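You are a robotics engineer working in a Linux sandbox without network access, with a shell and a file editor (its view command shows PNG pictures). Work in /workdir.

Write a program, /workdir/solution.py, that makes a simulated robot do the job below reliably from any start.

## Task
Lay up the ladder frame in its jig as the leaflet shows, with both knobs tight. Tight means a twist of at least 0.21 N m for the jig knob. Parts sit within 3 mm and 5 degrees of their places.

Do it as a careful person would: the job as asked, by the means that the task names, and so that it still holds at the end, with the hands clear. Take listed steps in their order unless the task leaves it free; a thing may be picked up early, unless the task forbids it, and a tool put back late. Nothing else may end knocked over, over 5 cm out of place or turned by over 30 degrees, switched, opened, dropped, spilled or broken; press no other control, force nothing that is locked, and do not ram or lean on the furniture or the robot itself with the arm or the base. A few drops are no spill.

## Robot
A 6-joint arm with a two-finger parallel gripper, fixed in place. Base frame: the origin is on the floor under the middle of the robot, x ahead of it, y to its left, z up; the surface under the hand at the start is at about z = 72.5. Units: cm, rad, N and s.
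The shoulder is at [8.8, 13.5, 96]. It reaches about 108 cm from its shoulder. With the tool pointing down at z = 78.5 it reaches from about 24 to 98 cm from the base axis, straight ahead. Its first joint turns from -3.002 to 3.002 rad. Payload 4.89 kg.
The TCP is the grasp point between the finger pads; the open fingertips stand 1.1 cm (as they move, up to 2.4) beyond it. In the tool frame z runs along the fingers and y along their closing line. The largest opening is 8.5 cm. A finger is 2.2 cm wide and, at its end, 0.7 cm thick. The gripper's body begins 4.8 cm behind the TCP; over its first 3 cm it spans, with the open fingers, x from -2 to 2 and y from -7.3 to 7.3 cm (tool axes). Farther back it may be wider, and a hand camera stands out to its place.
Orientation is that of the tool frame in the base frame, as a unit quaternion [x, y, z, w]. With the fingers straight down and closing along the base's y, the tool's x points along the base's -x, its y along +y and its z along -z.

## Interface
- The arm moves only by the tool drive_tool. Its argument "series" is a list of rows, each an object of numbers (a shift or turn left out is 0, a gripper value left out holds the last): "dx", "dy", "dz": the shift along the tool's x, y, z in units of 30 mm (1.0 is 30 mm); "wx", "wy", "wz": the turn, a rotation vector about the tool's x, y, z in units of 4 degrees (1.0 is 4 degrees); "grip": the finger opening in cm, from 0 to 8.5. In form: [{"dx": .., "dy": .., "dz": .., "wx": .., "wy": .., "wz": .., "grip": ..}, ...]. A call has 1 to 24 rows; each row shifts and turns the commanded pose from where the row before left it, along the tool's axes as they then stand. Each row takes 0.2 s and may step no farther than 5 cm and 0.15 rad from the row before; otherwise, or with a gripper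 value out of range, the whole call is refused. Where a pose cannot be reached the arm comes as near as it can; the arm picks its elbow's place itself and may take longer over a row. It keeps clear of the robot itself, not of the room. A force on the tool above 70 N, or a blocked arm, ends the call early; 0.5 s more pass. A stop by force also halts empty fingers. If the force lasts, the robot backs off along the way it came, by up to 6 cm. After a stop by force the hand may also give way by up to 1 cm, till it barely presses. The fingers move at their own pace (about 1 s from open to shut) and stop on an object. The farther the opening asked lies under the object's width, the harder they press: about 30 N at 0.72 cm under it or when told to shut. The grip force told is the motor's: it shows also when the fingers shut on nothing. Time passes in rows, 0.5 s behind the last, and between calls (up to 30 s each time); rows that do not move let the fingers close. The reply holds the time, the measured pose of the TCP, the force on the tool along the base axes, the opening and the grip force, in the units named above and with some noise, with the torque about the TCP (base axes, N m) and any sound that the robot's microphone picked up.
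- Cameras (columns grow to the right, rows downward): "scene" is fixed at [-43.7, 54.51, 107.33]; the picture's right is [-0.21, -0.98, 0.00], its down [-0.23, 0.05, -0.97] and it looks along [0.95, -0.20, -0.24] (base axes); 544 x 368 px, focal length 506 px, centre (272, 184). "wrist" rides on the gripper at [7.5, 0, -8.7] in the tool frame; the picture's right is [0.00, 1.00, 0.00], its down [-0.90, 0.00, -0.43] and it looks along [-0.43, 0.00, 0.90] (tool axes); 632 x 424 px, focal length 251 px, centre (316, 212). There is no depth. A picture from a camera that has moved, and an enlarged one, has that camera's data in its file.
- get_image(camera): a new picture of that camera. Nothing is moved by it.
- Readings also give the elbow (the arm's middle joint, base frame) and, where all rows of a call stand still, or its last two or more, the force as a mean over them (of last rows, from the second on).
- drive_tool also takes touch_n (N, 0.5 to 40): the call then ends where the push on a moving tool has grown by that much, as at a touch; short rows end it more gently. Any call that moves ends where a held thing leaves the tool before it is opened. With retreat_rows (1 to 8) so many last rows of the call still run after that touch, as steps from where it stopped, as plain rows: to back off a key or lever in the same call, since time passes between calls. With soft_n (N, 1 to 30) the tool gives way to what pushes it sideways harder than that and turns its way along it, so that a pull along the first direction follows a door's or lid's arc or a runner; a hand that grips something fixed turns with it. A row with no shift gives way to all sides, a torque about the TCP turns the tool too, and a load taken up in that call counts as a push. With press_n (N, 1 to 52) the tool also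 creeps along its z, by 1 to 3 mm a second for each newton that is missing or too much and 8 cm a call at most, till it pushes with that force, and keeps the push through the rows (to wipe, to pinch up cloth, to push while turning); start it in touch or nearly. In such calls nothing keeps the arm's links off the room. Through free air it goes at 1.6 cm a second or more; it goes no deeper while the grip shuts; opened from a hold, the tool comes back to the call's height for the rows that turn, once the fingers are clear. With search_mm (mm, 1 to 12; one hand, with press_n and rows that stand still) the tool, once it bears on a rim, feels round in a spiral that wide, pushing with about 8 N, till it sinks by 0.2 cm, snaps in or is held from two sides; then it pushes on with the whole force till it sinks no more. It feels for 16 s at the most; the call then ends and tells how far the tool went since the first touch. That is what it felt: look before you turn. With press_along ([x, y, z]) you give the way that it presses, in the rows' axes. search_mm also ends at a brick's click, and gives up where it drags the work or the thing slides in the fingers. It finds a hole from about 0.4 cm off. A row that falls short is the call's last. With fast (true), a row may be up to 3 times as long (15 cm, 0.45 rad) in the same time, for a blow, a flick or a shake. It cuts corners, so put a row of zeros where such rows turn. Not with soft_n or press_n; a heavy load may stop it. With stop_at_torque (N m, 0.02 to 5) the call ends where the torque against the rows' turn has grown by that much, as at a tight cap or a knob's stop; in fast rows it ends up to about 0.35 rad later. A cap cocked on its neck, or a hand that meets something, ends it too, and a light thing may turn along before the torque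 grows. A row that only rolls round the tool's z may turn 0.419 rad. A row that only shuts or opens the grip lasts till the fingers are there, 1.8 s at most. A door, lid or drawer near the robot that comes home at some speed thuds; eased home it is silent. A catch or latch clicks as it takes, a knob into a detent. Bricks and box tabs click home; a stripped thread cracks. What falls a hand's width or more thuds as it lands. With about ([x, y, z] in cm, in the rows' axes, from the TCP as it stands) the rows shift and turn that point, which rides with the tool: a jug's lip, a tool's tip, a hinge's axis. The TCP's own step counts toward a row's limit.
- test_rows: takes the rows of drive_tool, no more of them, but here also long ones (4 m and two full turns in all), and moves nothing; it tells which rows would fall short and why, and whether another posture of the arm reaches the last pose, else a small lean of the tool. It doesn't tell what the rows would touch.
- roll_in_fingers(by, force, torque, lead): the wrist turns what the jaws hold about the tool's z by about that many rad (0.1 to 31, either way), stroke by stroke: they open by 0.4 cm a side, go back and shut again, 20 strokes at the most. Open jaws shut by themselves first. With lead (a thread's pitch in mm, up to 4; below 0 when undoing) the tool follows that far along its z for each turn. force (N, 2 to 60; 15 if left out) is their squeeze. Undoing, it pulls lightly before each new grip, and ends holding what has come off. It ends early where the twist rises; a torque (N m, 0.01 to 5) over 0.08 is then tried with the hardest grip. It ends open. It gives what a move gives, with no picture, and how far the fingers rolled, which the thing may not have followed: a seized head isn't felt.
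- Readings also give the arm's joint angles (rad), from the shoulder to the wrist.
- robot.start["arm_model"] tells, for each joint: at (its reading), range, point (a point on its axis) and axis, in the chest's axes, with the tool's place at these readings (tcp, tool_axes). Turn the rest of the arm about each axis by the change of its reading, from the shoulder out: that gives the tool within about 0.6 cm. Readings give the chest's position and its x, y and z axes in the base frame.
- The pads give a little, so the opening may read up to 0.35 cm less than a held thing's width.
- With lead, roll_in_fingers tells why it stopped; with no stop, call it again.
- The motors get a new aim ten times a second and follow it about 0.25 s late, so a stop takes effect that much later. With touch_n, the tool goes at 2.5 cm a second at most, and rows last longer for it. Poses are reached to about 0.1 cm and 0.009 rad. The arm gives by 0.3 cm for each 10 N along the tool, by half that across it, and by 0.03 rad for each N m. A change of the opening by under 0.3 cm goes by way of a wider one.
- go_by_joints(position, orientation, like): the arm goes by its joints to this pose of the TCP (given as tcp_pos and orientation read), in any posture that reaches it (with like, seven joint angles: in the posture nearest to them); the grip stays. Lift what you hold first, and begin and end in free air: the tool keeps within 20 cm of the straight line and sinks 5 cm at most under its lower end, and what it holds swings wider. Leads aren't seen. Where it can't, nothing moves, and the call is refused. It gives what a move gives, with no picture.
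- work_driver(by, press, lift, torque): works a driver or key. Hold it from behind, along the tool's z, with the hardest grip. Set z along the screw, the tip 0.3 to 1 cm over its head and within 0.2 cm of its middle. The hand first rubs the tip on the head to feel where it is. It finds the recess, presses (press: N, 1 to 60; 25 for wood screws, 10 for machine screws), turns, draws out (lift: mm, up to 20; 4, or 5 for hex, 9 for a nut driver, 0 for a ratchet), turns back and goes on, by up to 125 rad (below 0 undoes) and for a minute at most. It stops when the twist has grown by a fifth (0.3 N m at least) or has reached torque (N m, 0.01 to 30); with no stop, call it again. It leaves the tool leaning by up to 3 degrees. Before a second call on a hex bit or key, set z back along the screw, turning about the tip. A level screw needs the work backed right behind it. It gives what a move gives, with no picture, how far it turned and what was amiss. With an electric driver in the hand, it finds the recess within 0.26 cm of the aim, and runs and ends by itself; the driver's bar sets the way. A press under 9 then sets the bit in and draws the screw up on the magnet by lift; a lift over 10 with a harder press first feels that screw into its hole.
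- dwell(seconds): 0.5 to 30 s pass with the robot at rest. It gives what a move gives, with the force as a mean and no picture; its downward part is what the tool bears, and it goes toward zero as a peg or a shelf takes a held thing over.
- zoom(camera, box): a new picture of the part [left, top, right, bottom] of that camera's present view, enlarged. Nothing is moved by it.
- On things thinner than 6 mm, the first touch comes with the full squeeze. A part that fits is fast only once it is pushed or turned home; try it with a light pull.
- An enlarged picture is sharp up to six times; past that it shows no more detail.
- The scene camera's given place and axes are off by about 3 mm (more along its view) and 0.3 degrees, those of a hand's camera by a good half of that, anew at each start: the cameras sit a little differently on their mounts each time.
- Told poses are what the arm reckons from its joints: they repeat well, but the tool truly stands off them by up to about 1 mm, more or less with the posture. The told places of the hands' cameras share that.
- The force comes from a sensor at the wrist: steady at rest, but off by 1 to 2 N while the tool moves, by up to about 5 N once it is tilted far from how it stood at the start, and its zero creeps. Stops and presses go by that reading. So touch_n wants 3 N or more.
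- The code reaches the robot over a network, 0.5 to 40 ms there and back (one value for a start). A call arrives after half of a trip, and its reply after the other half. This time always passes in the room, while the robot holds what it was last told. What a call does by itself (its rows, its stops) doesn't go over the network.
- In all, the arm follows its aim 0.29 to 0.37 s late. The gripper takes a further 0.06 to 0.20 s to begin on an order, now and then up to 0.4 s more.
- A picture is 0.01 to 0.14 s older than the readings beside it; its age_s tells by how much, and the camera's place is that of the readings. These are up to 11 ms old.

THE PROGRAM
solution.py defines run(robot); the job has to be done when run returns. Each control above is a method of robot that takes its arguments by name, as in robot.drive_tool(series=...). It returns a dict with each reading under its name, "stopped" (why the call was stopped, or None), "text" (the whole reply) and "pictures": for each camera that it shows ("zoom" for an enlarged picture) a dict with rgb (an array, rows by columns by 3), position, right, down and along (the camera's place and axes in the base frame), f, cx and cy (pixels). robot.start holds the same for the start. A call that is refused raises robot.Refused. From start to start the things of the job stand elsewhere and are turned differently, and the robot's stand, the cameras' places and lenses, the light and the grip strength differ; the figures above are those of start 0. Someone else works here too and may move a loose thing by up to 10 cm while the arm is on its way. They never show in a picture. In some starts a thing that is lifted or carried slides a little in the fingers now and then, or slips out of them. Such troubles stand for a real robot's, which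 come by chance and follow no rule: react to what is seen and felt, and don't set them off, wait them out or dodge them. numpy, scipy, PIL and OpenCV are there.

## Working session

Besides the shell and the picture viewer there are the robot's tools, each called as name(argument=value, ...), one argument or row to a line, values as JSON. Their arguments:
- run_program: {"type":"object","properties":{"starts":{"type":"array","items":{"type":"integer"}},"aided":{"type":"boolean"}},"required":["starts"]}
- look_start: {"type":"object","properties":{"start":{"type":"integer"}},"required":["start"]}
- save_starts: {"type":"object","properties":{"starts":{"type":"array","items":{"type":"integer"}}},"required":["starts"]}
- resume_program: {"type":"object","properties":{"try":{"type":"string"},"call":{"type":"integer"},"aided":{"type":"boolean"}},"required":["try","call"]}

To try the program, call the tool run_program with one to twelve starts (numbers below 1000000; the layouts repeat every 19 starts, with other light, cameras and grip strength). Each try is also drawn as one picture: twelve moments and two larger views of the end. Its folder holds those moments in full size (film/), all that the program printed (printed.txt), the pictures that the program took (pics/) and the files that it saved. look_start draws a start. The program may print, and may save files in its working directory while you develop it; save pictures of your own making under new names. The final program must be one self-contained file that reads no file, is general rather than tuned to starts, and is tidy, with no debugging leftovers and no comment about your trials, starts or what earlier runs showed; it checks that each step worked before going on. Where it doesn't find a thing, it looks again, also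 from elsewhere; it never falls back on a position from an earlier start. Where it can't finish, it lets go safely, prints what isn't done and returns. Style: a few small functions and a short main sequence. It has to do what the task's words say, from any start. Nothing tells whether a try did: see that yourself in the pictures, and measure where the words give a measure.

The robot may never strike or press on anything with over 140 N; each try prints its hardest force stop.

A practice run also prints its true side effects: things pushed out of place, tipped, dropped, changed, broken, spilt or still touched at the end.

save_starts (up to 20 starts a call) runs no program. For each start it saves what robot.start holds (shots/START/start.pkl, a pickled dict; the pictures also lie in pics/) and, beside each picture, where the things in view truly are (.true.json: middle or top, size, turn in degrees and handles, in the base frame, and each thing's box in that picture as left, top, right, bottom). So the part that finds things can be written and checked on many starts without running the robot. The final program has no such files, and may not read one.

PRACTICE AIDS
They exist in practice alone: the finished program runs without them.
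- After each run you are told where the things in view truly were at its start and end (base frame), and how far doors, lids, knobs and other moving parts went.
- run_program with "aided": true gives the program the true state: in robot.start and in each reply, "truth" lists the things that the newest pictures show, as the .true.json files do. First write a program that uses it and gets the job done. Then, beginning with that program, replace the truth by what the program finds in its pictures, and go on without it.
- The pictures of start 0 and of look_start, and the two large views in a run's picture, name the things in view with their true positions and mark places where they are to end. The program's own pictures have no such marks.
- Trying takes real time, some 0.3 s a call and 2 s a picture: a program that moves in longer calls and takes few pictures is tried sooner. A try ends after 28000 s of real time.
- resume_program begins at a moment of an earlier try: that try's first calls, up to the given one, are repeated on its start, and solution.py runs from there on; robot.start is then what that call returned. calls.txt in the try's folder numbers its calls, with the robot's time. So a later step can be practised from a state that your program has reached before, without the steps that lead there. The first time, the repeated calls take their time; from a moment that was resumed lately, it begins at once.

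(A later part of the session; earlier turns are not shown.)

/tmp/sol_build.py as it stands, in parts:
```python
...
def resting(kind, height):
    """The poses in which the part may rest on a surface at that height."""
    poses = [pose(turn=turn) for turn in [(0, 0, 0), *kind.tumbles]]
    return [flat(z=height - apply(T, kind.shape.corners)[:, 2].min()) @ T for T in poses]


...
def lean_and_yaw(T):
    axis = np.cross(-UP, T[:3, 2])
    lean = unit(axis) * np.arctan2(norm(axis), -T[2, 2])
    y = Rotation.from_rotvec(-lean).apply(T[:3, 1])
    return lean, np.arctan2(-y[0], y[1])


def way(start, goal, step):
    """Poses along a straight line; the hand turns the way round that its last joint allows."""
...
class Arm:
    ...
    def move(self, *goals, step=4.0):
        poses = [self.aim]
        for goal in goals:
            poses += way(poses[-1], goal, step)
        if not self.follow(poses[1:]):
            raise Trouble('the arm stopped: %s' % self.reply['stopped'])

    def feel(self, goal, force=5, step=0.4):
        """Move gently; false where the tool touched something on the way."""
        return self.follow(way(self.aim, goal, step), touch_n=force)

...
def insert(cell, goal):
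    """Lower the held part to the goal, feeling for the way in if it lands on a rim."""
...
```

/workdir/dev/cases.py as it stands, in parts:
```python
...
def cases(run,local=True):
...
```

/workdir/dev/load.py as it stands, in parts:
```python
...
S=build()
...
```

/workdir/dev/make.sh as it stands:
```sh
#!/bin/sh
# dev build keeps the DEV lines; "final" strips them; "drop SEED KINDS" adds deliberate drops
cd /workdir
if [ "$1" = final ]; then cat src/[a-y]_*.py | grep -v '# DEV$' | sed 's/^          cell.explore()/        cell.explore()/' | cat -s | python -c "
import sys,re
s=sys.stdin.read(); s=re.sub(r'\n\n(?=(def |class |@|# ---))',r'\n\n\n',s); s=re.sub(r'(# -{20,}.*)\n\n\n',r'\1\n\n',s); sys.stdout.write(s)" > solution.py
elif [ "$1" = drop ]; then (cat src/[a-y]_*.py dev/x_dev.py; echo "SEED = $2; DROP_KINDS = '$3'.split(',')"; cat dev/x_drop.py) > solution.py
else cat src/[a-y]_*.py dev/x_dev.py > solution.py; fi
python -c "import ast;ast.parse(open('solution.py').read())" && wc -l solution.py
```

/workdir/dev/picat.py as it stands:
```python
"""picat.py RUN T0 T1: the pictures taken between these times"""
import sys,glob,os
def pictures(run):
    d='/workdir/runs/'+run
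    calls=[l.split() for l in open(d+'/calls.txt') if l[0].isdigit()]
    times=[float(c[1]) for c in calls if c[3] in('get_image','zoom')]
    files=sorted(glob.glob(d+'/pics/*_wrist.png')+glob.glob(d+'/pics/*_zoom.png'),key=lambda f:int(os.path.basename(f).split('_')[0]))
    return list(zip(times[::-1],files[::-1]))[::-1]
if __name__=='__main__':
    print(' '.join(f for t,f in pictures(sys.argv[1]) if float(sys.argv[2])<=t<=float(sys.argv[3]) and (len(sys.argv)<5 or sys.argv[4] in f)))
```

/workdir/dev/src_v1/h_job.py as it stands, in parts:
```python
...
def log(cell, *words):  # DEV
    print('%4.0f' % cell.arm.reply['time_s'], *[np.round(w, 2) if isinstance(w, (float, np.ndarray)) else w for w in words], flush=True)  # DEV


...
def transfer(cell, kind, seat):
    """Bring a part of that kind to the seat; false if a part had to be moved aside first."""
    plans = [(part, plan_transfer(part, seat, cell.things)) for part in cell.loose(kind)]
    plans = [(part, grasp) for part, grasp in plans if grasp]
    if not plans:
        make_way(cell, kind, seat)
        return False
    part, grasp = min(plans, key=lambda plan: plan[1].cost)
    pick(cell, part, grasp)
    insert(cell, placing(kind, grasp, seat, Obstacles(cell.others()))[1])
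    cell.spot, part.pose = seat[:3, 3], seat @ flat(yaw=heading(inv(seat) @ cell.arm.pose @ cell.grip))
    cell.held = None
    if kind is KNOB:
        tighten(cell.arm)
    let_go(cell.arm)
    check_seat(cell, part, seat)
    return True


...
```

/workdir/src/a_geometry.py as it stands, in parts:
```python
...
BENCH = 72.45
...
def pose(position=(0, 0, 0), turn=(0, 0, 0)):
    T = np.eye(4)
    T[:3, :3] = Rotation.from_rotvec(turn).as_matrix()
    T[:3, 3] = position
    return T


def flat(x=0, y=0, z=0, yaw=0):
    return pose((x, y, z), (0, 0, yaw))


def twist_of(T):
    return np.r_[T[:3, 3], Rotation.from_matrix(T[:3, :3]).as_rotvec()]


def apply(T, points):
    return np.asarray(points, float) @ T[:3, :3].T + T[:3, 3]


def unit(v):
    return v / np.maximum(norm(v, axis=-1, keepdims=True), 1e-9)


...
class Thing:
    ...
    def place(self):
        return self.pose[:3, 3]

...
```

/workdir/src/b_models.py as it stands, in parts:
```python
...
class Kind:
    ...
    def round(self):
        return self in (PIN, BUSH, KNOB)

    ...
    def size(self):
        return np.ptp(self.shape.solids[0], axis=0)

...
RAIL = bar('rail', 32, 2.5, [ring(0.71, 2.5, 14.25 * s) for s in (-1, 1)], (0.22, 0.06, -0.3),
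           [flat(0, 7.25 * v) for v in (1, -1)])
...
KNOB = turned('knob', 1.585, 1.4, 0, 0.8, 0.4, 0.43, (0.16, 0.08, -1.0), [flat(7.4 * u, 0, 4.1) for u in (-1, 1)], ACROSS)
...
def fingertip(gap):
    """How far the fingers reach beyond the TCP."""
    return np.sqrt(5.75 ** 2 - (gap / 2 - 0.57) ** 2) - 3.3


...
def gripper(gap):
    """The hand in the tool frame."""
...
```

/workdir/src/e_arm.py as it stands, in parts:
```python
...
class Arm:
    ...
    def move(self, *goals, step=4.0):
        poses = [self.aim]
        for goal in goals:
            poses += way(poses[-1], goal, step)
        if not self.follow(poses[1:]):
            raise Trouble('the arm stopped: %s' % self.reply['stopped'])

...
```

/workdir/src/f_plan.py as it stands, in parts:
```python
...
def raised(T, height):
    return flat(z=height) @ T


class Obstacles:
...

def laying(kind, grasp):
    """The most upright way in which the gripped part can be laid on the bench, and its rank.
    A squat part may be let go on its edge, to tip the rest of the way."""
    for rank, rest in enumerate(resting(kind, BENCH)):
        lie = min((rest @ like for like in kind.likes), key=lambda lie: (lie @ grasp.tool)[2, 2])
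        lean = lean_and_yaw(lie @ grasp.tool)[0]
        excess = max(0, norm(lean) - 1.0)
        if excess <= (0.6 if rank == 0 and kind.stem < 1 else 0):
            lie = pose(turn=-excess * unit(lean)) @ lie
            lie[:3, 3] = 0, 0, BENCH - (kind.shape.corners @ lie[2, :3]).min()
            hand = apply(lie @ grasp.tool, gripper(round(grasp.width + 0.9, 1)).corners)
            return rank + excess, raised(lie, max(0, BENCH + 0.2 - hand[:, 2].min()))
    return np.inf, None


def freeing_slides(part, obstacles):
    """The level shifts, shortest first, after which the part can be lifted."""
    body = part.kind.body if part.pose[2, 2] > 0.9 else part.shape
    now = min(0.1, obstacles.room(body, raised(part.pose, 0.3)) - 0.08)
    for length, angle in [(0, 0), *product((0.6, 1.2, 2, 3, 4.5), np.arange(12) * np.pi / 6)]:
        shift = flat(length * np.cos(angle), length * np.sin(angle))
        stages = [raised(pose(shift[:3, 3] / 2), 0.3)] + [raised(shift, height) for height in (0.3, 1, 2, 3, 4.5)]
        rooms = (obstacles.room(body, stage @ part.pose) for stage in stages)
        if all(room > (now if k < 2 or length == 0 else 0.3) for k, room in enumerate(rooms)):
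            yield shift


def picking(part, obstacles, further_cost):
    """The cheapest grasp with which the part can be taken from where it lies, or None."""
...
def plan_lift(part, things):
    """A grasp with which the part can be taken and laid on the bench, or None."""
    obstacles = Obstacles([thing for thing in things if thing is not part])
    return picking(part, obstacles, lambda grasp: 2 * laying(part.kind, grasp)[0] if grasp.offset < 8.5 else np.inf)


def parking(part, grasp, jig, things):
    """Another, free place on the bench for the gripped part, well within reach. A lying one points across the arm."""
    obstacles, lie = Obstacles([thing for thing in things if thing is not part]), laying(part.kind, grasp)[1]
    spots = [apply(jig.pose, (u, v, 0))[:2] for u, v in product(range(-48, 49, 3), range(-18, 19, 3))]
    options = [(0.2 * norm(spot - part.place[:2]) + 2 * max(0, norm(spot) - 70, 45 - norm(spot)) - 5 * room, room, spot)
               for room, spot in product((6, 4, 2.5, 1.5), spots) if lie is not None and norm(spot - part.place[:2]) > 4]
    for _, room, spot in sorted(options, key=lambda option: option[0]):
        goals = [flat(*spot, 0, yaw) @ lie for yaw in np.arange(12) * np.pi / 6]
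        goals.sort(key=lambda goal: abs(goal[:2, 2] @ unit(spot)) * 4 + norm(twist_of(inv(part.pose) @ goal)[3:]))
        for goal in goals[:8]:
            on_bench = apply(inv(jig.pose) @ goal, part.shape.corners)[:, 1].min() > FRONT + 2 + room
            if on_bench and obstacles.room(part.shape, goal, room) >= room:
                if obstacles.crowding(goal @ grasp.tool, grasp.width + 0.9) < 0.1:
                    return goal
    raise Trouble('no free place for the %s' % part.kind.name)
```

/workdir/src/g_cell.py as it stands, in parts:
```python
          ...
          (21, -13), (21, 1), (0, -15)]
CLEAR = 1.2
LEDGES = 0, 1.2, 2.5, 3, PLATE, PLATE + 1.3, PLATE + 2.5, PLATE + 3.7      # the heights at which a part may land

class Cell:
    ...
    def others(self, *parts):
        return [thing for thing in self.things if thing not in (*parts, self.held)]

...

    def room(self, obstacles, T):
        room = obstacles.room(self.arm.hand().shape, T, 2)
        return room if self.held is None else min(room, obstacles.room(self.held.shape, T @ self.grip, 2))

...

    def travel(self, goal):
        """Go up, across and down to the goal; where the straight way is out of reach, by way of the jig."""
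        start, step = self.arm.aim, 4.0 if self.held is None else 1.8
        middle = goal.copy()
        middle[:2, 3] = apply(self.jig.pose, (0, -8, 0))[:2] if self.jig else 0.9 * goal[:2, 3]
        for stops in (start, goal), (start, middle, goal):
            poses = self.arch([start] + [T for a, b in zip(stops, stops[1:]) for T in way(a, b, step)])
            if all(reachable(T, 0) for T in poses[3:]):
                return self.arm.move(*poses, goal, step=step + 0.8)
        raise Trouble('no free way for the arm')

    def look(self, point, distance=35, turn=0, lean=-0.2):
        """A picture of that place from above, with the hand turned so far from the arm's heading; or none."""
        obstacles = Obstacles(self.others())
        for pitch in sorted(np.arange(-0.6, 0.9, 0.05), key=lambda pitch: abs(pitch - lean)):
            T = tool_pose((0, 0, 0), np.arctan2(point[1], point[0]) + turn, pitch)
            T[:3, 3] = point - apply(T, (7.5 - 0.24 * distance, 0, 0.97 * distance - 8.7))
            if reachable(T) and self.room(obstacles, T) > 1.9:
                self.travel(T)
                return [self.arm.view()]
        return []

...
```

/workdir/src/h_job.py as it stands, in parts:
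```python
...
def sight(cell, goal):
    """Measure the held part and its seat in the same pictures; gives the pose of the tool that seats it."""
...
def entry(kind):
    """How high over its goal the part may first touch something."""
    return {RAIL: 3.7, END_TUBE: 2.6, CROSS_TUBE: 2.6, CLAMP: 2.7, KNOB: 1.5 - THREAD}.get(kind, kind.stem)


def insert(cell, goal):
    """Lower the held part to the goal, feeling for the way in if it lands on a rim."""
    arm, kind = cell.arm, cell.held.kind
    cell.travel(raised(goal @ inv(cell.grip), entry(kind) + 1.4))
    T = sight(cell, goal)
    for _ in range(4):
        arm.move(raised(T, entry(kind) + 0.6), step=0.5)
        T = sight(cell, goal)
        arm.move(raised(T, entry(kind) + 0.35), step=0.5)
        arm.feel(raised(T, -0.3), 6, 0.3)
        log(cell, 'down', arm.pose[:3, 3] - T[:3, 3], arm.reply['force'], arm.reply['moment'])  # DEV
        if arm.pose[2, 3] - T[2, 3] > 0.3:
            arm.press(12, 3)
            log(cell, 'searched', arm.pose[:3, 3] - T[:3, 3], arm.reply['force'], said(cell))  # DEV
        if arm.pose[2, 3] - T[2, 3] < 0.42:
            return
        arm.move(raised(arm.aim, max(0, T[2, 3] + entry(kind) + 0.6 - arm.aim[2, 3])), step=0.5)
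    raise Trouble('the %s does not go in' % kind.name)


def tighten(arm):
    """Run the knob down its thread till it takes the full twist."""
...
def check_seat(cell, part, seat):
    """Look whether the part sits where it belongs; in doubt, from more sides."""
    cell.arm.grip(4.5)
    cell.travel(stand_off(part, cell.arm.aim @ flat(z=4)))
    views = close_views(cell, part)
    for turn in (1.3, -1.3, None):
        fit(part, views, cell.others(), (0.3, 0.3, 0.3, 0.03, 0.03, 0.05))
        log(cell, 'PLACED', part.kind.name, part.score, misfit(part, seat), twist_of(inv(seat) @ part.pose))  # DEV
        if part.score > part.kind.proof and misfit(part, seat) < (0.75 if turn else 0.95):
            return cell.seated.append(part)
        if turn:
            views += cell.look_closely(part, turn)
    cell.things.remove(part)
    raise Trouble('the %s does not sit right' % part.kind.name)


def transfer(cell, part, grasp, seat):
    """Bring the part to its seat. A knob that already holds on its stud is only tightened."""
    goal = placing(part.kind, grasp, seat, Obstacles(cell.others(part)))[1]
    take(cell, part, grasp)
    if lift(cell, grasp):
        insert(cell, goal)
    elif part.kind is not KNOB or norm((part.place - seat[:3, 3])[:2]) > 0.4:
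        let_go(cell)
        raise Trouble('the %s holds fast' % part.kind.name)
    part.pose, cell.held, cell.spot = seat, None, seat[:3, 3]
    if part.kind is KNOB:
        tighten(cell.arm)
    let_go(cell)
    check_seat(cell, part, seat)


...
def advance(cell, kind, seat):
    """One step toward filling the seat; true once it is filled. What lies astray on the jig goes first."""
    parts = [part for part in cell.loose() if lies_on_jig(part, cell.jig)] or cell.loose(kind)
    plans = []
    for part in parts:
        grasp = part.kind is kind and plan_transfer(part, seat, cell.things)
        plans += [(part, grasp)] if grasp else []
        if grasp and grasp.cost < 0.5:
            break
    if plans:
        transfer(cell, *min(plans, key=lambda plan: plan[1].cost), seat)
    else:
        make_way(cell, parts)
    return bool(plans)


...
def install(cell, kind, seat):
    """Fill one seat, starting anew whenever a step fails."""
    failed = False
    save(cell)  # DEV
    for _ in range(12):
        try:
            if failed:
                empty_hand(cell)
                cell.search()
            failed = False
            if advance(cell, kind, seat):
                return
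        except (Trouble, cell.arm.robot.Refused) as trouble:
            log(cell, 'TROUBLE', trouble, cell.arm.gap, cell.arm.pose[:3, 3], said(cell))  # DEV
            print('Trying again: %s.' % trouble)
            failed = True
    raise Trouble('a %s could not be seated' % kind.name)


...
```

```bash
cd /workdir && python - <<'EOF'
import re
def sub(f,a,b,n=1):
    s=open(f).read(); assert s.count(a)>=1,(f,a); open(f,'w').write(s.replace(a,b))
s=open('src/f_plan.py').read()
a=s.index('def laying'); b=s.index('def freeing_slides')
s=s[:a]+'''def laying(kind, grasp):
    """The cost and the pose in which the gripped part is best laid on the bench: as upright as can be.
    A squat part may be let go on its edge, to tip the rest of the way."""
    options = [(np.inf, None)]
    for rank, rest in enumerate(resting(kind, BENCH)):
        lie = min((rest @ like for like in kind.likes), key=lambda lie: (lie @ grasp.tool)[2, 2])
        lean = lean_and_yaw(lie @ grasp.tool)[0]
        excess = max(0, norm(lean) - 0.95)
        if excess <= (0.65 if rank == 0 and kind.stem < 1 else 0):
            lie = pose(turn=-excess * unit(lean)) @ lie
            lie[:3, 3] = 0, 0, BENCH - (kind.shape.corners @ lie[2, :3]).min()
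            hand = apply(lie @ grasp.tool, gripper(round(grasp.width + 0.9, 1)).corners)
            drop = max(0, BENCH + 0.2 - hand[:, 2].min())
            options.append((3 * rank + 2 * excess + 5 * max(0, drop - 0.4), raised(lie, drop)))
    return min(options, key=lambda option: option[0])


'''+s[b:]
s=s.replace('''    return picking(part, obstacles, lambda grasp: 2 * laying(part.kind, grasp)[0] if grasp.offset < 8.5 else np.inf)''',
'''    lever = 3 if part.kind is RAIL else 8.5
    return picking(part, obstacles, lambda grasp: laying(part.kind, grasp)[0] if grasp.offset < lever else np.inf)''')
open('src/f_plan.py','w').write(s)
EOF
cat > /tmp/t30.py <<'EOF'
import sys,time; sys.path.insert(0,'/workdir/dev')
from cases import *
c=[c for c in cases('018_start11') if abs(c.t-992.6)<1][0]; cell=c.cell; J=cell.jig.pose
rail=S.Thing(S.RAIL.shape,J@S.pose((-5.54,8.03,1.68),(1.47,.66,.66)),S.RAIL); cell.things.append(rail)
for x in cell.things: print(x.kind.name,S.twist_of(np.linalg.inv(J)@x.pose).round(1)[[0,1,5]],end='; ')
t=time.time(); g=S.plan_lift(rail,cell.things); print('\n',time.time()-t,g.cost,S.apply(g.tool,(0,0,S.fingertip(2.5))),S.laying(S.RAIL,g)[0])
t=time.time(); goal=S.parking(rail,g,cell.jig,cell.things); print(time.time()-t,S.twist_of(np.linalg.inv(J)@goal),S.norm(goal[:2,3]),S.twist_of(np.linalg.inv(J)@goal@g.tool))
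EOF
python /tmp/t30.py
```

```text
jig [-0.  0.  0.]; leaflet [ 1.1 23.3  0. ]; rack [28.  -2.   1.6]; clamp [-18.5 -14.7   0.1]; rail [-47.5   2.    1.3]; end tube [-37.   -8.9   1.3]; cross tube [48.1 -2.5  0.5]; end tube [-35.1  24.9   1.5]; knob [41.6  7.4 -0. ]; knob [ 38.8 -15.9   0. ]; lug [28.   9.5  3.1]; lug [28.   5.   3.1]; bush [17.9 16.4 -0. ]; bush [24.8 14.6  0. ]; bush [-1.2 19.  -0. ]; bush [  8.1 -21.3  -0. ]; pin [-11.2  -9.6  -0. ]; pin [-11.2   9.5   0. ]; clamp [ 11.1 -17.9   0.1]; pin [11.2 -9.5 -0. ]; pin [11.2  9.6  0. ]; rail [-5.5  8.   0.7]; 
 4.038874626159668 1.994330440460937 [-0.001 -0.439  1.25 ] 1.2415926535897932
1.5379679203033447 [-26.999  -0.      0.605   1.602  -2.088  -0.586] 69.61613324250868 [-29.326   0.192   0.739   1.725   1.544   0.793]
```

```bash
cd /workdir && python - <<'EOF'
import glob,re,numpy as np
n=0
for f in sorted(glob.glob('/workdir/runs/01[5-8]*/')):
    import os
    p=f+'log.txt' if os.path.exists(f+'log.txt') else f+'printed.txt'
    kind=None; last=''
    for l in open(p):
        m=re.match(r'\s*\d+ seen ([a-z ]+) ([\d.]+).*grasp ([\d.]+)',l)
        if m: kind=m[1]; cost=m[3]; n+=1
        m=re.match(r'\s*(\d+) in hand ([\d.]+) ([\d.]+) \[([^\]]*)\]',l)
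        if m:
            d=np.array(m[4].split(),float)
            if (np.abs(d[:3]).max()>.3 or np.abs(d[3:]).max()>.03) and float(cost)<1: print(f[-12:],m[1],kind,m[2],m[3],d)
print(n)
EOF
```

```text
/017_start1/ 164 pin 0.51 0.6 [ 0.17  0.02 -0.06  0.01 -0.15 -0.  ]
/017_start1/ 166 pin 0.6 0.63 [-0.02  0.    0.    0.   -0.04  0.  ]
/017_start3/ 321 end tube 0.62 0.86 [ 0.24  0.    0.28  0.   -0.13 -0.01]
/017_start3/ 363 end tube 0.67 0.85 [-0.34 -0.06 -0.01 -0.01  0.13 -0.  ]
/017_start3/ 372 end tube 0.48 0.84 [-0.33 -0.   -0.07 -0.    0.15  0.  ]
/017_start3/ 517 bush 0.64 0.67 [-0.3   0.    0.33 -0.    0.03 -0.  ]
/018_start1/ 331 pin 0.41 0.62 [ 0.21  0.   -0.03 -0.   -0.23  0.  ]
/018_start1/ 398 pin 0.2 0.4 [-0.27  0.02 -0.34 -0.   -0.17  0.  ]
/018_start1/ 400 pin 0.4 0.6 [ 1.26 -0.02 -1.58  0.   -0.08 -0.  ]
/018_start1/ 414 pin 0.64 0.67 [ 0.32  0.02 -0.21  0.01  0.05 -0.  ]
/018_start1/ 440 pin 0.59 0.64 [ 0.3  -0.03 -0.27 -0.    0.04  0.  ]
/018_start1/ 916 pin 0.35 0.63 [ 0.62 -0.01 -1.19 -0.01 -0.23  0.  ]
334
```

```bash
cd /workdir && awk '$1>=305 && $1<=392' runs/017_start3/log.txt | cut -c1-190 | sed 's/  */ /g'; awk '$1>=1231 && $1<=1251' runs/018_start2/log.txt | cut -c1-250 | sed 's/  */ /g'; awk '$2>=1236 && $2<=1251' runs/018_start2/calls.txt | cut -c1-150
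```

```text
 305 grip 2.49 30.4 [ 0.01 -0.04 -0.09 0. -0.01 0. ] [0.1, -0.3, -0.3] [0.04, 0.04, 0.03]
 312 in hand 0.86 0.86 [-0.05 0.04 -0.02 0. 0. 0. ] 2.49 [0.1, 0.3, -1.9] [-0.06, 0.03, 0.02]
 312 host 0.86 [ 0.02 -0.05 -0.02]
 313 in hand 0.81 0.81 [ 0.01 0.02 0.01 0. -0. 0. ] 2.49 [0.3, -0.2, -1.9] [0.03, 0.05, 0.04]
 313 host 0.86 [ 0. -0.01 -0.01]
 315 down [0.12 0.01 2.52] [0.5, 0.4, -2.2] [-0.05, 0.06, 0.02]
 319 searched [-0.03 -0.02 1.25] [-0.8, -0.5, 0.7] | stopped in row 3: it sank and bears again, or is held from two sides; the commanded pose is now the measured one
 321 in hand 0.62 0.86 [ 0.24 0. 0.28 0. -0.13 -0.01] 2.49 [0.1, -0.2, -2.3] [0.02, 0.03, 0.02]
 321 host 0.85 [ 0.02 -0. -0. ]
 325 down [-0. 0.03 -0.26] [0.0, 0.1, -1.6] [-0.01, -0.01, 0.02]
 332 PLACED end tube 0.89 0.18 [ 0.05 -0. 0.01 -0. 0. -0.01]
 336 seen end tube 0.87 [ 0.01 -0.03 -0. 0. 0. -0. ] grasp 0.12 2.5 [-46.8 -9.88 -0.54 -2.2 2.24 0. ]
 343 grip 2.49 31.0 [ 0.03 0.02 0.07 -0. 0. 0. ] [-0.6, -0.4, -0.7] [0.04, -0.11, 0.02]
 353 in hand 0.89 0.89 [-0.03 0.04 -0.01 0. 0. 0. ] 2.49 [0.1, -0.2, -2.1] [0.03, 0.01, 0.02]
 353 host 0.84 [-0.01 0.02 0.03]
 354 in hand 0.88 0.88 [ 0.01 0.07 0. 0. -0. 0. ] 2.49 [-0.1, 0.1, -1.4] [-0.02, -0.02, 0.03]
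 354 host 0.84 [-0.06 0.07 0.03]
 357 down [-0.02 -0.01 2.31] [-0.5, -0.7, -1.8] [0.08, -0.05, 0.02]
 361 searched [0.07 0.05 1.06] [0.9, 0.2, -0.3] | stopped in row 3: it sank and bears again, or is held from two sides; the commanded pose is now the measured one
 363 in hand 0.67 0.85 [-0.34 -0.06 -0.01 -0.01 0.13 -0. ] 2.49 [0.0, -0.1, -2.4] [0.02, 0.01, 0.02]
 363 host 0.84 [-0.02 0.02 0.04]
 366 down [ 0.07 -0. 2.23] [-0.4, 0.0, -2.4] [-0.01, -0.05, 0.03]
 370 searched [0.09 0.02 1.01] [0.3, -0.1, 0.3] | stopped in row 3: it sank and bears again, or is held from two sides; the commanded pose is now the measured one
 372 in hand 0.48 0.84 [-0.33 -0. -0.07 -0. 0.15 0. ] 2.49 [0.1, -0.2, -1.6] [0.02, 0.01, 0.02]
 372 host 0.87 [-0.02 0.05 0.05]
 375 down [ 0.01 -0.01 2.24] [0.1, -0.2, -1.7] [0.01, 0.02, 0.04]
 379 searched [-0.01 -0.04 -0.18] [0.0, 0.0, 0.1] | stopped in row 3: it sank and bears again, or is held from two sides; the commanded pose is now the measured one
 386 PLACED end tube 0.86 0.47 [-0.1 0.05 0.09 -0. -0.01 -0.01]
 391 seen cross tube 0.93 [-0.06 -0.03 -0. 0. -0. 0. ] grasp 0.12 2.5 [ 45.82 -15.45 -0.54 0.46 3.11 -0. ]
1231 seen rail 0.95 [-0.02 -0. -0.01 0. -0. 0. ] grasp 3.59 2.5 [-31.86 4.5 -0.53 -1.88 2.52 -0. ]
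1240 grip 2.52 27.1 [-0.06 -0.04 -0.05 -0. 0. 0. ] [0.1, 0.3, 0.2] [-0.29, 0.18, 0.1]
1250 TROUBLE the arm stopped: stopped in row 8: the force on the tool passed its limit at 95 N (the readings are from after the stop); the commanded pose is now the measured one 0.0 [29.11 54.99 80.31] | stops so far: 1, the hardest at 95 N | stoppe
585 1238.8 s drive_tool
586 1240.3 s drive_tool
587 1241.6 s drive_tool
588 1248.2 s drive_tool
589 1250.2 s drive_tool
```

```bash
cd /workdir && cat > dev/inserts.py <<'EOF'
import glob,re,numpy as np,os,collections,sys
D=collections.defaultdict(list)
for f in sorted(x for a in sys.argv[1:] for x in glob.glob('/workdir/runs/%s*/'%a)):
    p=f+'log.txt' if os.path.exists(f+'log.txt') else f+'printed.txt'
    kind=None; seq=[]
    for l in open(p):
        m=re.match(r'\s*\d+ seen ([a-z ]+) ([\d.]+)',l)
        if m: kind=m[1]; seq=[]
        m=re.match(r'\s*(\d+) (down|searched) \[([^\]]*)\]',l)
        if m: seq.append(m[2][0]+'%.1f'%float(m[3].split()[2]))
        m=re.match(r'\s*(\d+) PLACED ([a-z ]+) ([\d.]+) ([\d.]+)',l)
        if m and seq: D[kind].append((f[-4:-1].strip('rt')+':'+''.join(seq) if len(seq)>1 else '',float(m[4]))); seq=[]
for k,v in D.items(): print(k,len(v),'misfit',np.percentile([x[1] for x in v],[50,90,100]).round(2),*[x[0] for x in v if x[0]])
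EOF
python dev/inserts.py 015 017 018; grep -h "PLACED rail" runs/01[57]*/{log,printed}.txt 2>/dev/null | cut -c1-90 | head -30
```

```text
pin 49 misfit [0.2  0.27 0.47] 4:d1.6s1.5d1.6s1.6d1.6s-0.2 8:d2.0s0.2 2:d1.5s0.8d1.0s0.4
rail 21 misfit [0.62 0.89 2.62] 9:d0.4s-0.1 1:d0.5s-0.1 1:d1.1s0.0 5:d0.8s0.3 1:d0.6s-0.0 1:d0.5s-0.1
end tube 17 misfit [0.3  0.47 0.47] 0:d2.4s1.1d-0.0 4:d1.2s-0.1 9:d1.1s-0.2 2:d1.2s-0.1 3:d2.5s1.2d-0.3 3:d2.3s1.1d2.2s1.0d2.2s-0.2
cross tube 8 misfit [0.8  1.17 1.28] 0:d2.1s0.9d-0.1 10:d2.2s-0.2 4:d1.0s-0.3
bush 32 misfit [0.51 0.84 0.96] 0:d1.9s-0.5 10:d1.8s-0.5 10:d2.2s-0.1 4:d2.3s2.2d2.4s0.1 4:d2.4s2.0d2.3s0.0 9:d2.3s-0.1 9:d2.4s-0.1 1:d2.3s0.2 3:d2.3s0.1 5:d2.3s0.1
lug 16 misfit [0.34 0.66 0.82] 0:d2.4s0.1 10:d2.3s0.1 9:d0.3s0.3 9:d0.4s0.4d0.4s0.3
clamp 16 misfit [0.36 0.46 0.48]
knob 16 misfit [0.42 0.78 1.07]
 266 PLACED rail 0.9 0.64 [-0.06 -0.04  0.18  0.    0.01  0.  ]
 305 PLACED rail 0.91 0.89 [ 0.06 -0.09  0.25  0.    0.02  0.  ]
 310 PLACED rail 0.9 0.41 [ 0.08 -0.09 -0.02 -0.01  0.    0.  ]
 240 PLACED rail 0.92 0.87 [-0.04 -0.01  0.26 -0.    0.01 -0.  ]
 246 PLACED rail 0.94 0.12 [-0.01 -0.01  0.03 -0.   -0.   -0.  ]
 277 PLACED rail 0.92 0.58 [ 0.04 -0.02  0.17 -0.    0.02 -0.  ]
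 257 PLACED rail 0.91 0.69 [-0.13 -0.    0.16  0.    0.01  0.  ]
 289 PLACED rail 0.89 0.75 [-0.06  0.    0.21  0.    0.02 -0.  ]
 260 PLACED rail 0.91 0.48 [-0.04  0.03  0.14 -0.    0.01  0.  ]
 370 PLACED rail 0.9 0.78 [-0.08 -0.07  0.21 -0.    0.02 -0.  ]
 376 PLACED rail 0.92 0.4 [-0.06 -0.1  -0.03 -0.02 -0.   -0.  ]
 198 PLACED rail 0.92 0.61 [-0.14  0.04  0.11 -0.    0.01  0.01]
 230 PLACED rail 0.9 0.56 [-0.06 -0.    0.16 -0.    0.02 -0.  ]
 223 PLACED rail 0.91 0.36 [ 0.01 -0.06  0.09  0.    0.01  0.  ]
 326 PLACED rail 0.91 0.47 [-0.02  0.    0.14 -0.    0.02 -0.  ]
 433 PLACED rail 0.92 0.62 [-0.07  0.02  0.17 -0.    0.01  0.  ]
 464 PLACED rail 0.91 0.6 [-0.02  0.02  0.18 -0.    0.02 -0.  ]
 200 PLACED rail 0.91 0.49 [-0.09 -0.03  0.11  0.    0.01  0.  ]
 232 PLACED rail 0.91 0.5 [-0.03 -0.06  0.13  0.    0.02 -0.01]
```

```bash
cd /workdir && python - <<'EOF'
def sub(f,a,b,n=1):
    s=open(f).read(); assert s.count(a)==1,(f,a,s.count(a)); open(f,'w').write(s.replace(a,b))
sub('src/f_plan.py',"lever = 3 if","lever = 2 if")
sub('src/f_plan.py',"for room, spot in product((6, 4, 2.5, 1.5), spots) if lie is not None and norm(spot - part.place[:2]) > 4]",
 "for room, spot in product((6, 4, 2.5, 1.5), spots) if lie is not None and norm(spot - part.place[:2]) > 4]")
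sub('src/f_plan.py',"range(-18, 19, 3))]\n","range(-18, 19, 3))]\n    spots = [spot for spot in spots if norm(spot) < 88 and norm(spot - part.place[:2]) > 4 and lie is not None]\n")
sub('src/f_plan.py',"spots) if lie is not None and norm(spot - part.place[:2]) > 4]","spots)]")
sub('src/f_plan.py',"for goal in goals[:8]:","for goal in goals:")
sub('src/f_plan.py',"grasp.width + 0.9) < 0.1:","grasp.width + 0.9) < 0.3:")
s=open('src/g_cell.py').read()
a=s.index('    def room(self'); b=s.index('    def travel(')
s=s[:a]+'''    def is_clear(self, obstacles, T, margin):
        """Whether the hand, at that pose, keeps its distance from the obstacles and the bench."""
        shapes = [(self.arm.hand().shape, T, margin)]
        if self.held is not None:
            shapes.append((self.held.shape, T @ self.grip, margin + 0.04 * self.held.kind.size[0]))
        return all(apply(at, shape.corners)[:, 2].min() > BENCH + gap and obstacles.room(shape, at, gap) >= gap
                   for shape, at, gap in shapes)

    def arch(self, poses):
        """The poses, at heights at which the hand passes clear of all that is known. What it holds is kept low."""
        obstacles, steps = Obstacles(self.others()), np.arange(len(poses))
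        heights = []
        for T in poses:
            levels = np.arange(BENCH + 2 if self.held else max(BENCH + 16, T[2, 3]), BENCH + 60, 0.5)
            heights.append(next((z for z in levels if self.is_clear(obstacles, raised(T, z - T[2, 3]), 1.1)), BENCH + 60))
        heights[0], heights[-1] = max(heights[0], poses[0][2, 3]), max(heights[-1], poses[-1][2, 3])
        heights = (heights - 1.2 * np.maximum(abs(steps[:, None] - steps) - 1, 0)).max(axis=1)
        return [raised(T, height - T[2, 3]) for T, height in zip(poses, heights)]

'''+s[b:]
s=s.replace("CLEAR = 1.2\n","").replace("self.room(obstacles, T) > 1.9","self.is_clear(obstacles, T, 1.9)")
open('src/g_cell.py','w').write(s)
sub('src/h_job.py',"""    for _ in range(4):
        arm.move(raised(T, entry(kind) + 0.6), step=0.5)
        T = sight(cell, goal)
""","""    for shift in 0, 0.1, -0.1, 0:
        arm.move(raised(T, entry(kind) + 0.6), step=0.5)
        T = sight(cell, goal @ flat(x=shift * (not kind.round)))
""")
sub('src/h_job.py',"""            return cell.seated.append(part)
""","""            part.pose = seat
            return cell.seated.append(part)
""")
sub('src/h_job.py',"""    if part.kind is KNOB:
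        tighten(cell.arm)
""","""    if part.kind is RAIL:
        cell.arm.feel(pose(0.2 * unit(seat[:3, 3] - cell.jig.place)) @ cell.arm.aim, 5, 0.1)     # out against the pins
        log(cell, 'pushed', cell.arm.reply['force'], cell.arm.reply['stopped'])  # DEV
    if part.kind is KNOB:
        tighten(cell.arm)
""")
sub('src/h_job.py',"""    plans = []
    for part in parts:
""","""    parts.sort(key=lambda part: norm(part.place - seat[:3, 3]))
    plans = []
    for part in parts:
""")
sub('src/h_job.py',"for _ in range(12):","for _ in range(16):")
EOF
grep -n "CLEAR" src/*.py; sh dev/make.sh drop 12 "pin,rail,end tube,cross tube,bush,lug,clamp,knob"
```

```text
1440 solution.py
```

```bash
cd /workdir && sh dev/make.sh drop 12 "rail,end tube,cross tube,bush,lug,clamp,knob"
```

```text
1440 solution.py
```

run_program(
  starts=[2,11,14],
  aided=true,
)

```text
start 2: the program crashed; ended at 226 s after 163 calls; force stops 0; side effects: jig rail0 is still touched; picture: runs/019_start2/film.png
truly, at the start (base frame, cm): jig pin middle [83.9, 3.5, 75.2], turned 119.0 degrees; flanged bush middle [81.8, 38.9, 74.3], turned -51.0 degrees; jig pin middle [60.5, 8.3, 75.2], turned -22.0 degrees; flanged bush middle [73.7, -0.3, 74.3], turned -49.0 degrees; jig pin middle [60.3, 16.8, 75.2], turned -55.0 degrees; flanged bush middle [91.6, 29.8, 74.3], turned 59.0 degrees; jig pin middle [70.1, 24.7, 75.2], turned 70.0 degrees; flanged bush middle [79.9, -3.9, 74.3], turned 35.0 degrees; side rail middle [35.0, 53.7, 73.7], turned 40.0 degrees; slotted end tube middle [26.3, 65.3, 73.7], turned 38.0 degrees; lifting lug middle [78.1, 24.4, 76.2], turned -45.0 degrees; bridge clamp middle [11.4, 66.3, 73.1], turned 54.0 degrees; side rail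 middle [32.4, 61.6, 73.7], turned 43.0 degrees; slotted end tube middle [36.8, 79.8, 73.7], turned 71.0 degrees; lifting lug middle [81.3, 27.6, 76.2], turned -45.0 degrees; bridge clamp middle [47.7, 22.5, 73.1], turned -58.0 degrees
truly, at the end (base frame, cm): jig pin middle [69.4, 39.5, 77.0], turned 136.0 degrees; jig pin middle [55.9, 26.0, 77.0], turned -6.0 degrees; flanged bush middle [73.7, -0.3, 74.3], turned -49.0 degrees; jig pin middle [40.1, 41.8, 77.0], turned -26.0 degrees; flanged bush middle [91.6, 29.8, 74.3], turned 59.0 degrees; flanged bush middle [79.9, -3.9, 74.3], turned 35.0 degrees; side rail middle [34.9, 53.7, 74.9], turned 40.0 degrees; slotted end tube middle [26.3, 65.3, 73.7], turned 38.0 degrees; lifting lug middle [78.1, 24.4, 76.2], turned -45.0 degrees; bridge clamp middle [11.4, 66.3, 73.1], turned 54.0 degrees; side rail middle [32.4, 61.6, 73.7], turned 43.0 degrees; slotted end tube middle [36.8, 79.8, 73.7], turned 71.0 degrees; lifting lug middle [81.3, 27.6, 76.2], turned -45.0 degrees; bridge clamp middle [47.7, 22.5, 73.1], turned -58.0 degrees; plain middle tube middle [79.8, 10.5, 73.7], turned 11.0 degrees; jig knob middle [69.7, 3.0, 73.4], turned 45.0 degrees
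Traceback (most recent call last):
  File "solution.py", line 1355, in run
    install(cell, seats[0][0], cell.jig.pose @ seats[0][1])
    ~~~~~~~^^^^^^^^^^^^^^^^^^^^^^^^^^^^^^^^^^^^^^^^^^^^^^^^
  File "solution.py", line 1435, in install
    _install(cell, kind, seat)
    ~~~~~~~~^^^^^^^^^^^^^^^^^^
  File "solution.py", line 1327, in install
    if advance(cell, kind, seat):
       ~~~~~~~^^^^^^^^^^^^^^^^^^
  File "solution.py", line 1298, in advance
    transfer(cell, *min(plans, key=lambda plan: plan[1].cost), seat)
    ~~~~~~~~^^^^^^^^^^^^^^^^^^^^^^^^^^^^^^^^^^^^^^^^^^^^^^^^^^^^^^^^
  File "solution.py", line 1253, in transfer
    insert(cell, goal)
    ~~~~~~^^^^^^^^^^^^
  File "solution.py", line 1183, in insert
    cell.travel(raised(goal @ inv(cell.grip), entry(kind) + 1.4))
    ~~~~~~~~~~~^^^^^^^^^^^^^^^^^^^^^^^^^^^^^^^^^^^^^^^^^^^^^^^^^^
  File "solution.py", line 1408, in travel
    if part is None or DROPS.get(key, 0) >= 1 or part.kind.name not in DROP_KINDS or not lies_on_jig(Thing(part.shape, goal @ self.grip), self.jig):
                                                                                         ~~~~~~~~~~~^^^^^^^^^^^^^^^^^^^^^^^^^^^^^^^^^^^^^^^^^^^^^^^
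  File "solution.py", line 1283, in lies_on_jig
    points = apply(inv(jig.pose) @ part.pose, part.kind.body.cloud)
                                              ^^^^^^^^^^^^^^
AttributeError: 'NoneType' object has no attribute 'body'

start 11: the program crashed; ended at 3157 s after 1761 calls; force stops 0; side effects: jig rail1 is still touched; picture: runs/019_start11/film.png
truly, at the start (base frame, cm): jig pin middle [79.8, 17.7, 75.2], turned 63.0 degrees; flanged bush middle [45.5, 19.8, 74.3], turned 44.0 degrees; jig pin middle [48.2, 27.0, 75.2], turned 83.0 degrees; flanged bush middle [79.1, 39.6, 74.3], turned -68.0 degrees; jig pin middle [38.6, 29.3, 75.2], turned -95.0 degrees; flanged bush middle [67.4, 54.9, 74.3], turned -91.0 degrees; jig pin middle [58.5, 11.2, 75.2], turned -24.0 degrees; flanged bush middle [82.6, 33.4, 74.3], turned -79.0 degrees; side rail middle [22.6, 75.6, 73.7], turned -148.0 degrees; slotted end tube middle [22.3, 60.5, 73.7], turned 27.0 degrees; lifting lug middle [78.1, 24.4, 76.2], turned -45.0 degrees; bridge clamp middle [31.3, 43.3, 73.1], turned 141.0 degrees; side rail middle [42.0, 66.4, 73.7], turned -126.0 degrees; slotted end tube middle [47.7, 83.1, 73.7], turned -136.0 degrees; lifting lug middle [81.3, 27.6, 76.2], turned -45.0 degrees; bridge clamp middle [50.3, 20.6, 73.1], turned -45.0 degrees
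truly, at the end (base frame, cm): jig pin middle [67.8, 14.3, 76.5], turned -180.0 degrees; flanged bush middle [45.5, 19.8, 74.3], turned 44.0 degrees; jig pin middle [53.7, 55.3, 77.0], turned 81.0 degrees; flanged bush middle [79.1, 39.6, 74.3], turned -68.0 degrees; jig pin middle [40.1, 41.8, 77.0], turned -95.0 degrees; flanged bush middle [67.4, 54.9, 74.3], turned -91.0 degrees; jig pin middle [56.0, 26.0, 77.0], turned -9.0 degrees; flanged bush middle [82.7, 33.4, 74.3], turned -77.0 degrees; side rail middle [22.6, 75.6, 73.7], turned -148.0 degrees; slotted end tube middle [22.3, 60.5, 73.7], turned 27.0 degrees; lifting lug middle [77.6, 24.7, 76.2], turned -44.0 degrees; bridge clamp middle [31.3, 43.3, 73.1], turned 141.0 degrees; side rail middle [42.0, 66.3, 74.9], turned -126.0 degrees; slotted end tube middle [47.7, 83.1, 73.7], turned -136.0 degrees; lifting lug middle [80.7, 28.0, 76.2], turned -44.0 degrees; bridge clamp middle [50.3, 20.6, 73.1], turned -45.0 degrees
Trying again: the pin does not go in.
Trying again: no part for the next seat can be taken.
Trying again: the pin is not where it was.
Trying again: the fingers met something by the pin.
Trying again: no part for the next seat can be taken.
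Trying again: the fingers met something by the pin.
Trying again: no part for the next seat can be taken.
Trying again: no part for the next seat can be taken.
Trying again: the pin is not where it was.
Trying again: no part for the next seat can be taken.
Trying again: no part for the next seat can be taken.
Trying again: the pin is not where it was.
Trying again: no part for the next seat can be taken.
Trying again: the pin is not where it was.
Trying again: no part for the next seat can be taken.
Trying again: no part for the next seat can be taken.
GAVE UP a pin could not be seated
Traceback (most recent call last):
  File "solution.py", line 1355, in run
    install(cell, seats[0][0], cell.jig.pose @ seats[0][1])
    ~~~~~~~^^^^^^^^^^^^^^^^^^^^^^^^^^^^^^^^^^^^^^^^^^^^^^^^
  File "solution.py", line 1435, in install
    _install(cell, kind, seat)
    ~~~~~~~~^^^^^^^^^^^^^^^^^^
  File "solution.py", line 1327, in install
    if advance(cell, kind, seat):
       ~~~~~~~^^^^^^^^^^^^^^^^^^
  File "solution.py", line 1298, in advance
    transfer(cell, *min(plans, key=lambda plan: plan[1].cost), seat)
    ~~~~~~~~^^^^^^^^^^^^^^^^^^^^^^^^^^^^^^^^^^^^^^^^^^^^^^^^^^^^^^^^
  File "solution.py", line 1253, in transfer
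    insert(cell, goal)
    ~~~~~~^^^^^^^^^^^^
  File "solution.py", line 1183, in insert
    cell.travel(raised(goal @ inv(cell.grip), entry(kind) + 1.4))
    ~~~~~~~~~~~^^^^^^^^^^^^^^^^^^^^^^^^^^^^^^^^^^^^^^^^^^^^^^^^^^
  File "solution.py", line 1408, in travel
    if part is None or DROPS.get(key, 0) >= 1 or part.kind.name not in DROP_KINDS or not lies_on_jig(Thing(part.shape, goal @ self.grip), self.jig):
                                                                                         ~~~~~~~~~~~^^^^^^^^^^^^^^^^^^^^^^^^^^^^^^^^^^^^^^^^^^^^^^^
  File "solution.py", line 1283, in lies_on_jig
    points = apply(inv(jig.pose) @ part.pose, part.kind.body.cloud)
                                              ^^^^^^^^^^^^^^
AttributeError: 'NoneType' object has no attribute 'body'

start 14: the program crashed; ended at 221 s after 149 calls; force stops 0; side effects: jig rail0 is still touched; picture: runs/019_start14/film.png
truly, at the start (base frame, cm): jig pin middle [50.2, 12.3, 75.2], turned 9.0 degrees; flanged bush middle [80.0, 6.7, 74.3], turned 53.0 degrees; jig pin middle [36.0, 15.1, 75.2], turned 123.0 degrees; flanged bush middle [61.9, -8.6, 74.3], turned 41.0 degrees; jig pin middle [86.4, -3.3, 75.2], turned -20.0 degrees; flanged bush middle [81.6, -0.3, 74.3], turned 134.0 degrees; jig pin middle [50.1, 6.4, 75.2], turned 58.0 degrees; flanged bush middle [73.3, 28.4, 74.3], turned 18.0 degrees; side rail middle [33.2, 45.3, 73.7], turned 45.0 degrees; slotted end tube middle [18.7, 59.6, 73.7], turned -122.0 degrees; lifting lug middle [70.9, 13.5, 76.2], turned -46.0 degrees; bridge clamp middle [22.5, 28.8, 73.1], turned -43.0 degrees; side rail middle [30.8, 51.6, 73.7], turned 45.0 degrees; slotted end tube middle [11.8, 52.8,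 73.7], turned 135.0 degrees; lifting lug middle [74.2, 16.6, 76.2], turned -46.0 degrees; bridge clamp middle [42.6, 14.9, 73.1], turned 102.0 degrees
truly, at the end (base frame, cm): jig pin middle [50.1, 44.7, 77.0], turned 39.0 degrees; flanged bush middle [80.0, 6.7, 74.3], turned 53.0 degrees; jig pin middle [36.6, 31.2, 77.0], turned 151.0 degrees; flanged bush middle [61.9, -8.6, 74.3], turned 41.0 degrees; jig pin middle [66.0, 28.9, 77.0], turned 8.0 degrees; flanged bush middle [81.6, -0.3, 74.3], turned 134.0 degrees; jig pin middle [52.5, 15.4, 77.0], turned 72.0 degrees; flanged bush middle [73.3, 28.4, 74.3], turned 18.0 degrees; side rail middle [33.3, 45.2, 74.9], turned 45.0 degrees; slotted end tube middle [18.7, 59.6, 73.7], turned -122.0 degrees; lifting lug middle [70.9, 13.5, 76.2], turned -46.0 degrees; bridge clamp middle [22.5, 28.8, 73.1], turned -43.0 degrees; side rail middle [30.8, 51.6, 73.7], turned 45.0 degrees; slotted end tube middle [11.8, 52.8, 73.7], turned 135.0 degrees; lifting lug middle [74.2, 16.6, 76.2], turned -46.0 degrees; bridge clamp middle [42.6, 14.9, 73.1], turned 102.0 degrees
Traceback (most recent call last):
  File "solution.py", line 1355, in run
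    install(cell, seats[0][0], cell.jig.pose @ seats[0][1])
    ~~~~~~~^^^^^^^^^^^^^^^^^^^^^^^^^^^^^^^^^^^^^^^^^^^^^^^^
  File "solution.py", line 1435, in install
    _install(cell, kind, seat)
    ~~~~~~~~^^^^^^^^^^^^^^^^^^
  File "solution.py", line 1327, in install
    if advance(cell, kind, seat):
       ~~~~~~~^^^^^^^^^^^^^^^^^^
  File "solution.py", line 1298, in advance
    transfer(cell, *min(plans, key=lambda plan: plan[1].cost), seat)
    ~~~~~~~~^^^^^^^^^^^^^^^^^^^^^^^^^^^^^^^^^^^^^^^^^^^^^^^^^^^^^^^^
  File "solution.py", line 1253, in transfer
    insert(cell, goal)
    ~~~~~~^^^^^^^^^^^^
  File "solution.py", line 1183, in insert
    cell.travel(raised(goal @ inv(cell.grip), entry(kind) + 1.4))
    ~~~~~~~~~~~^^^^^^^^^^^^^^^^^^^^^^^^^^^^^^^^^^^^^^^^^^^^^^^^^^
  File "solution.py", line 1408, in travel
    if part is None or DROPS.get(key, 0) >= 1 or part.kind.name not in DROP_KINDS or not lies_on_jig(Thing(part.shape, goal @ self.grip), self.jig):
                                                                                         ~~~~~~~~~~~^^^^^^^^^^^^^^^^^^^^^^^^^^^^^^^^^^^^^^^^^^^^^^^
  File "solution.py", line 1283, in lies_on_jig
    points = apply(inv(jig.pose) @ part.pose, part.kind.body.cloud)
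                                              ^^^^^^^^^^^^^^
AttributeError: 'NoneType' object has no attribute 'body'
```

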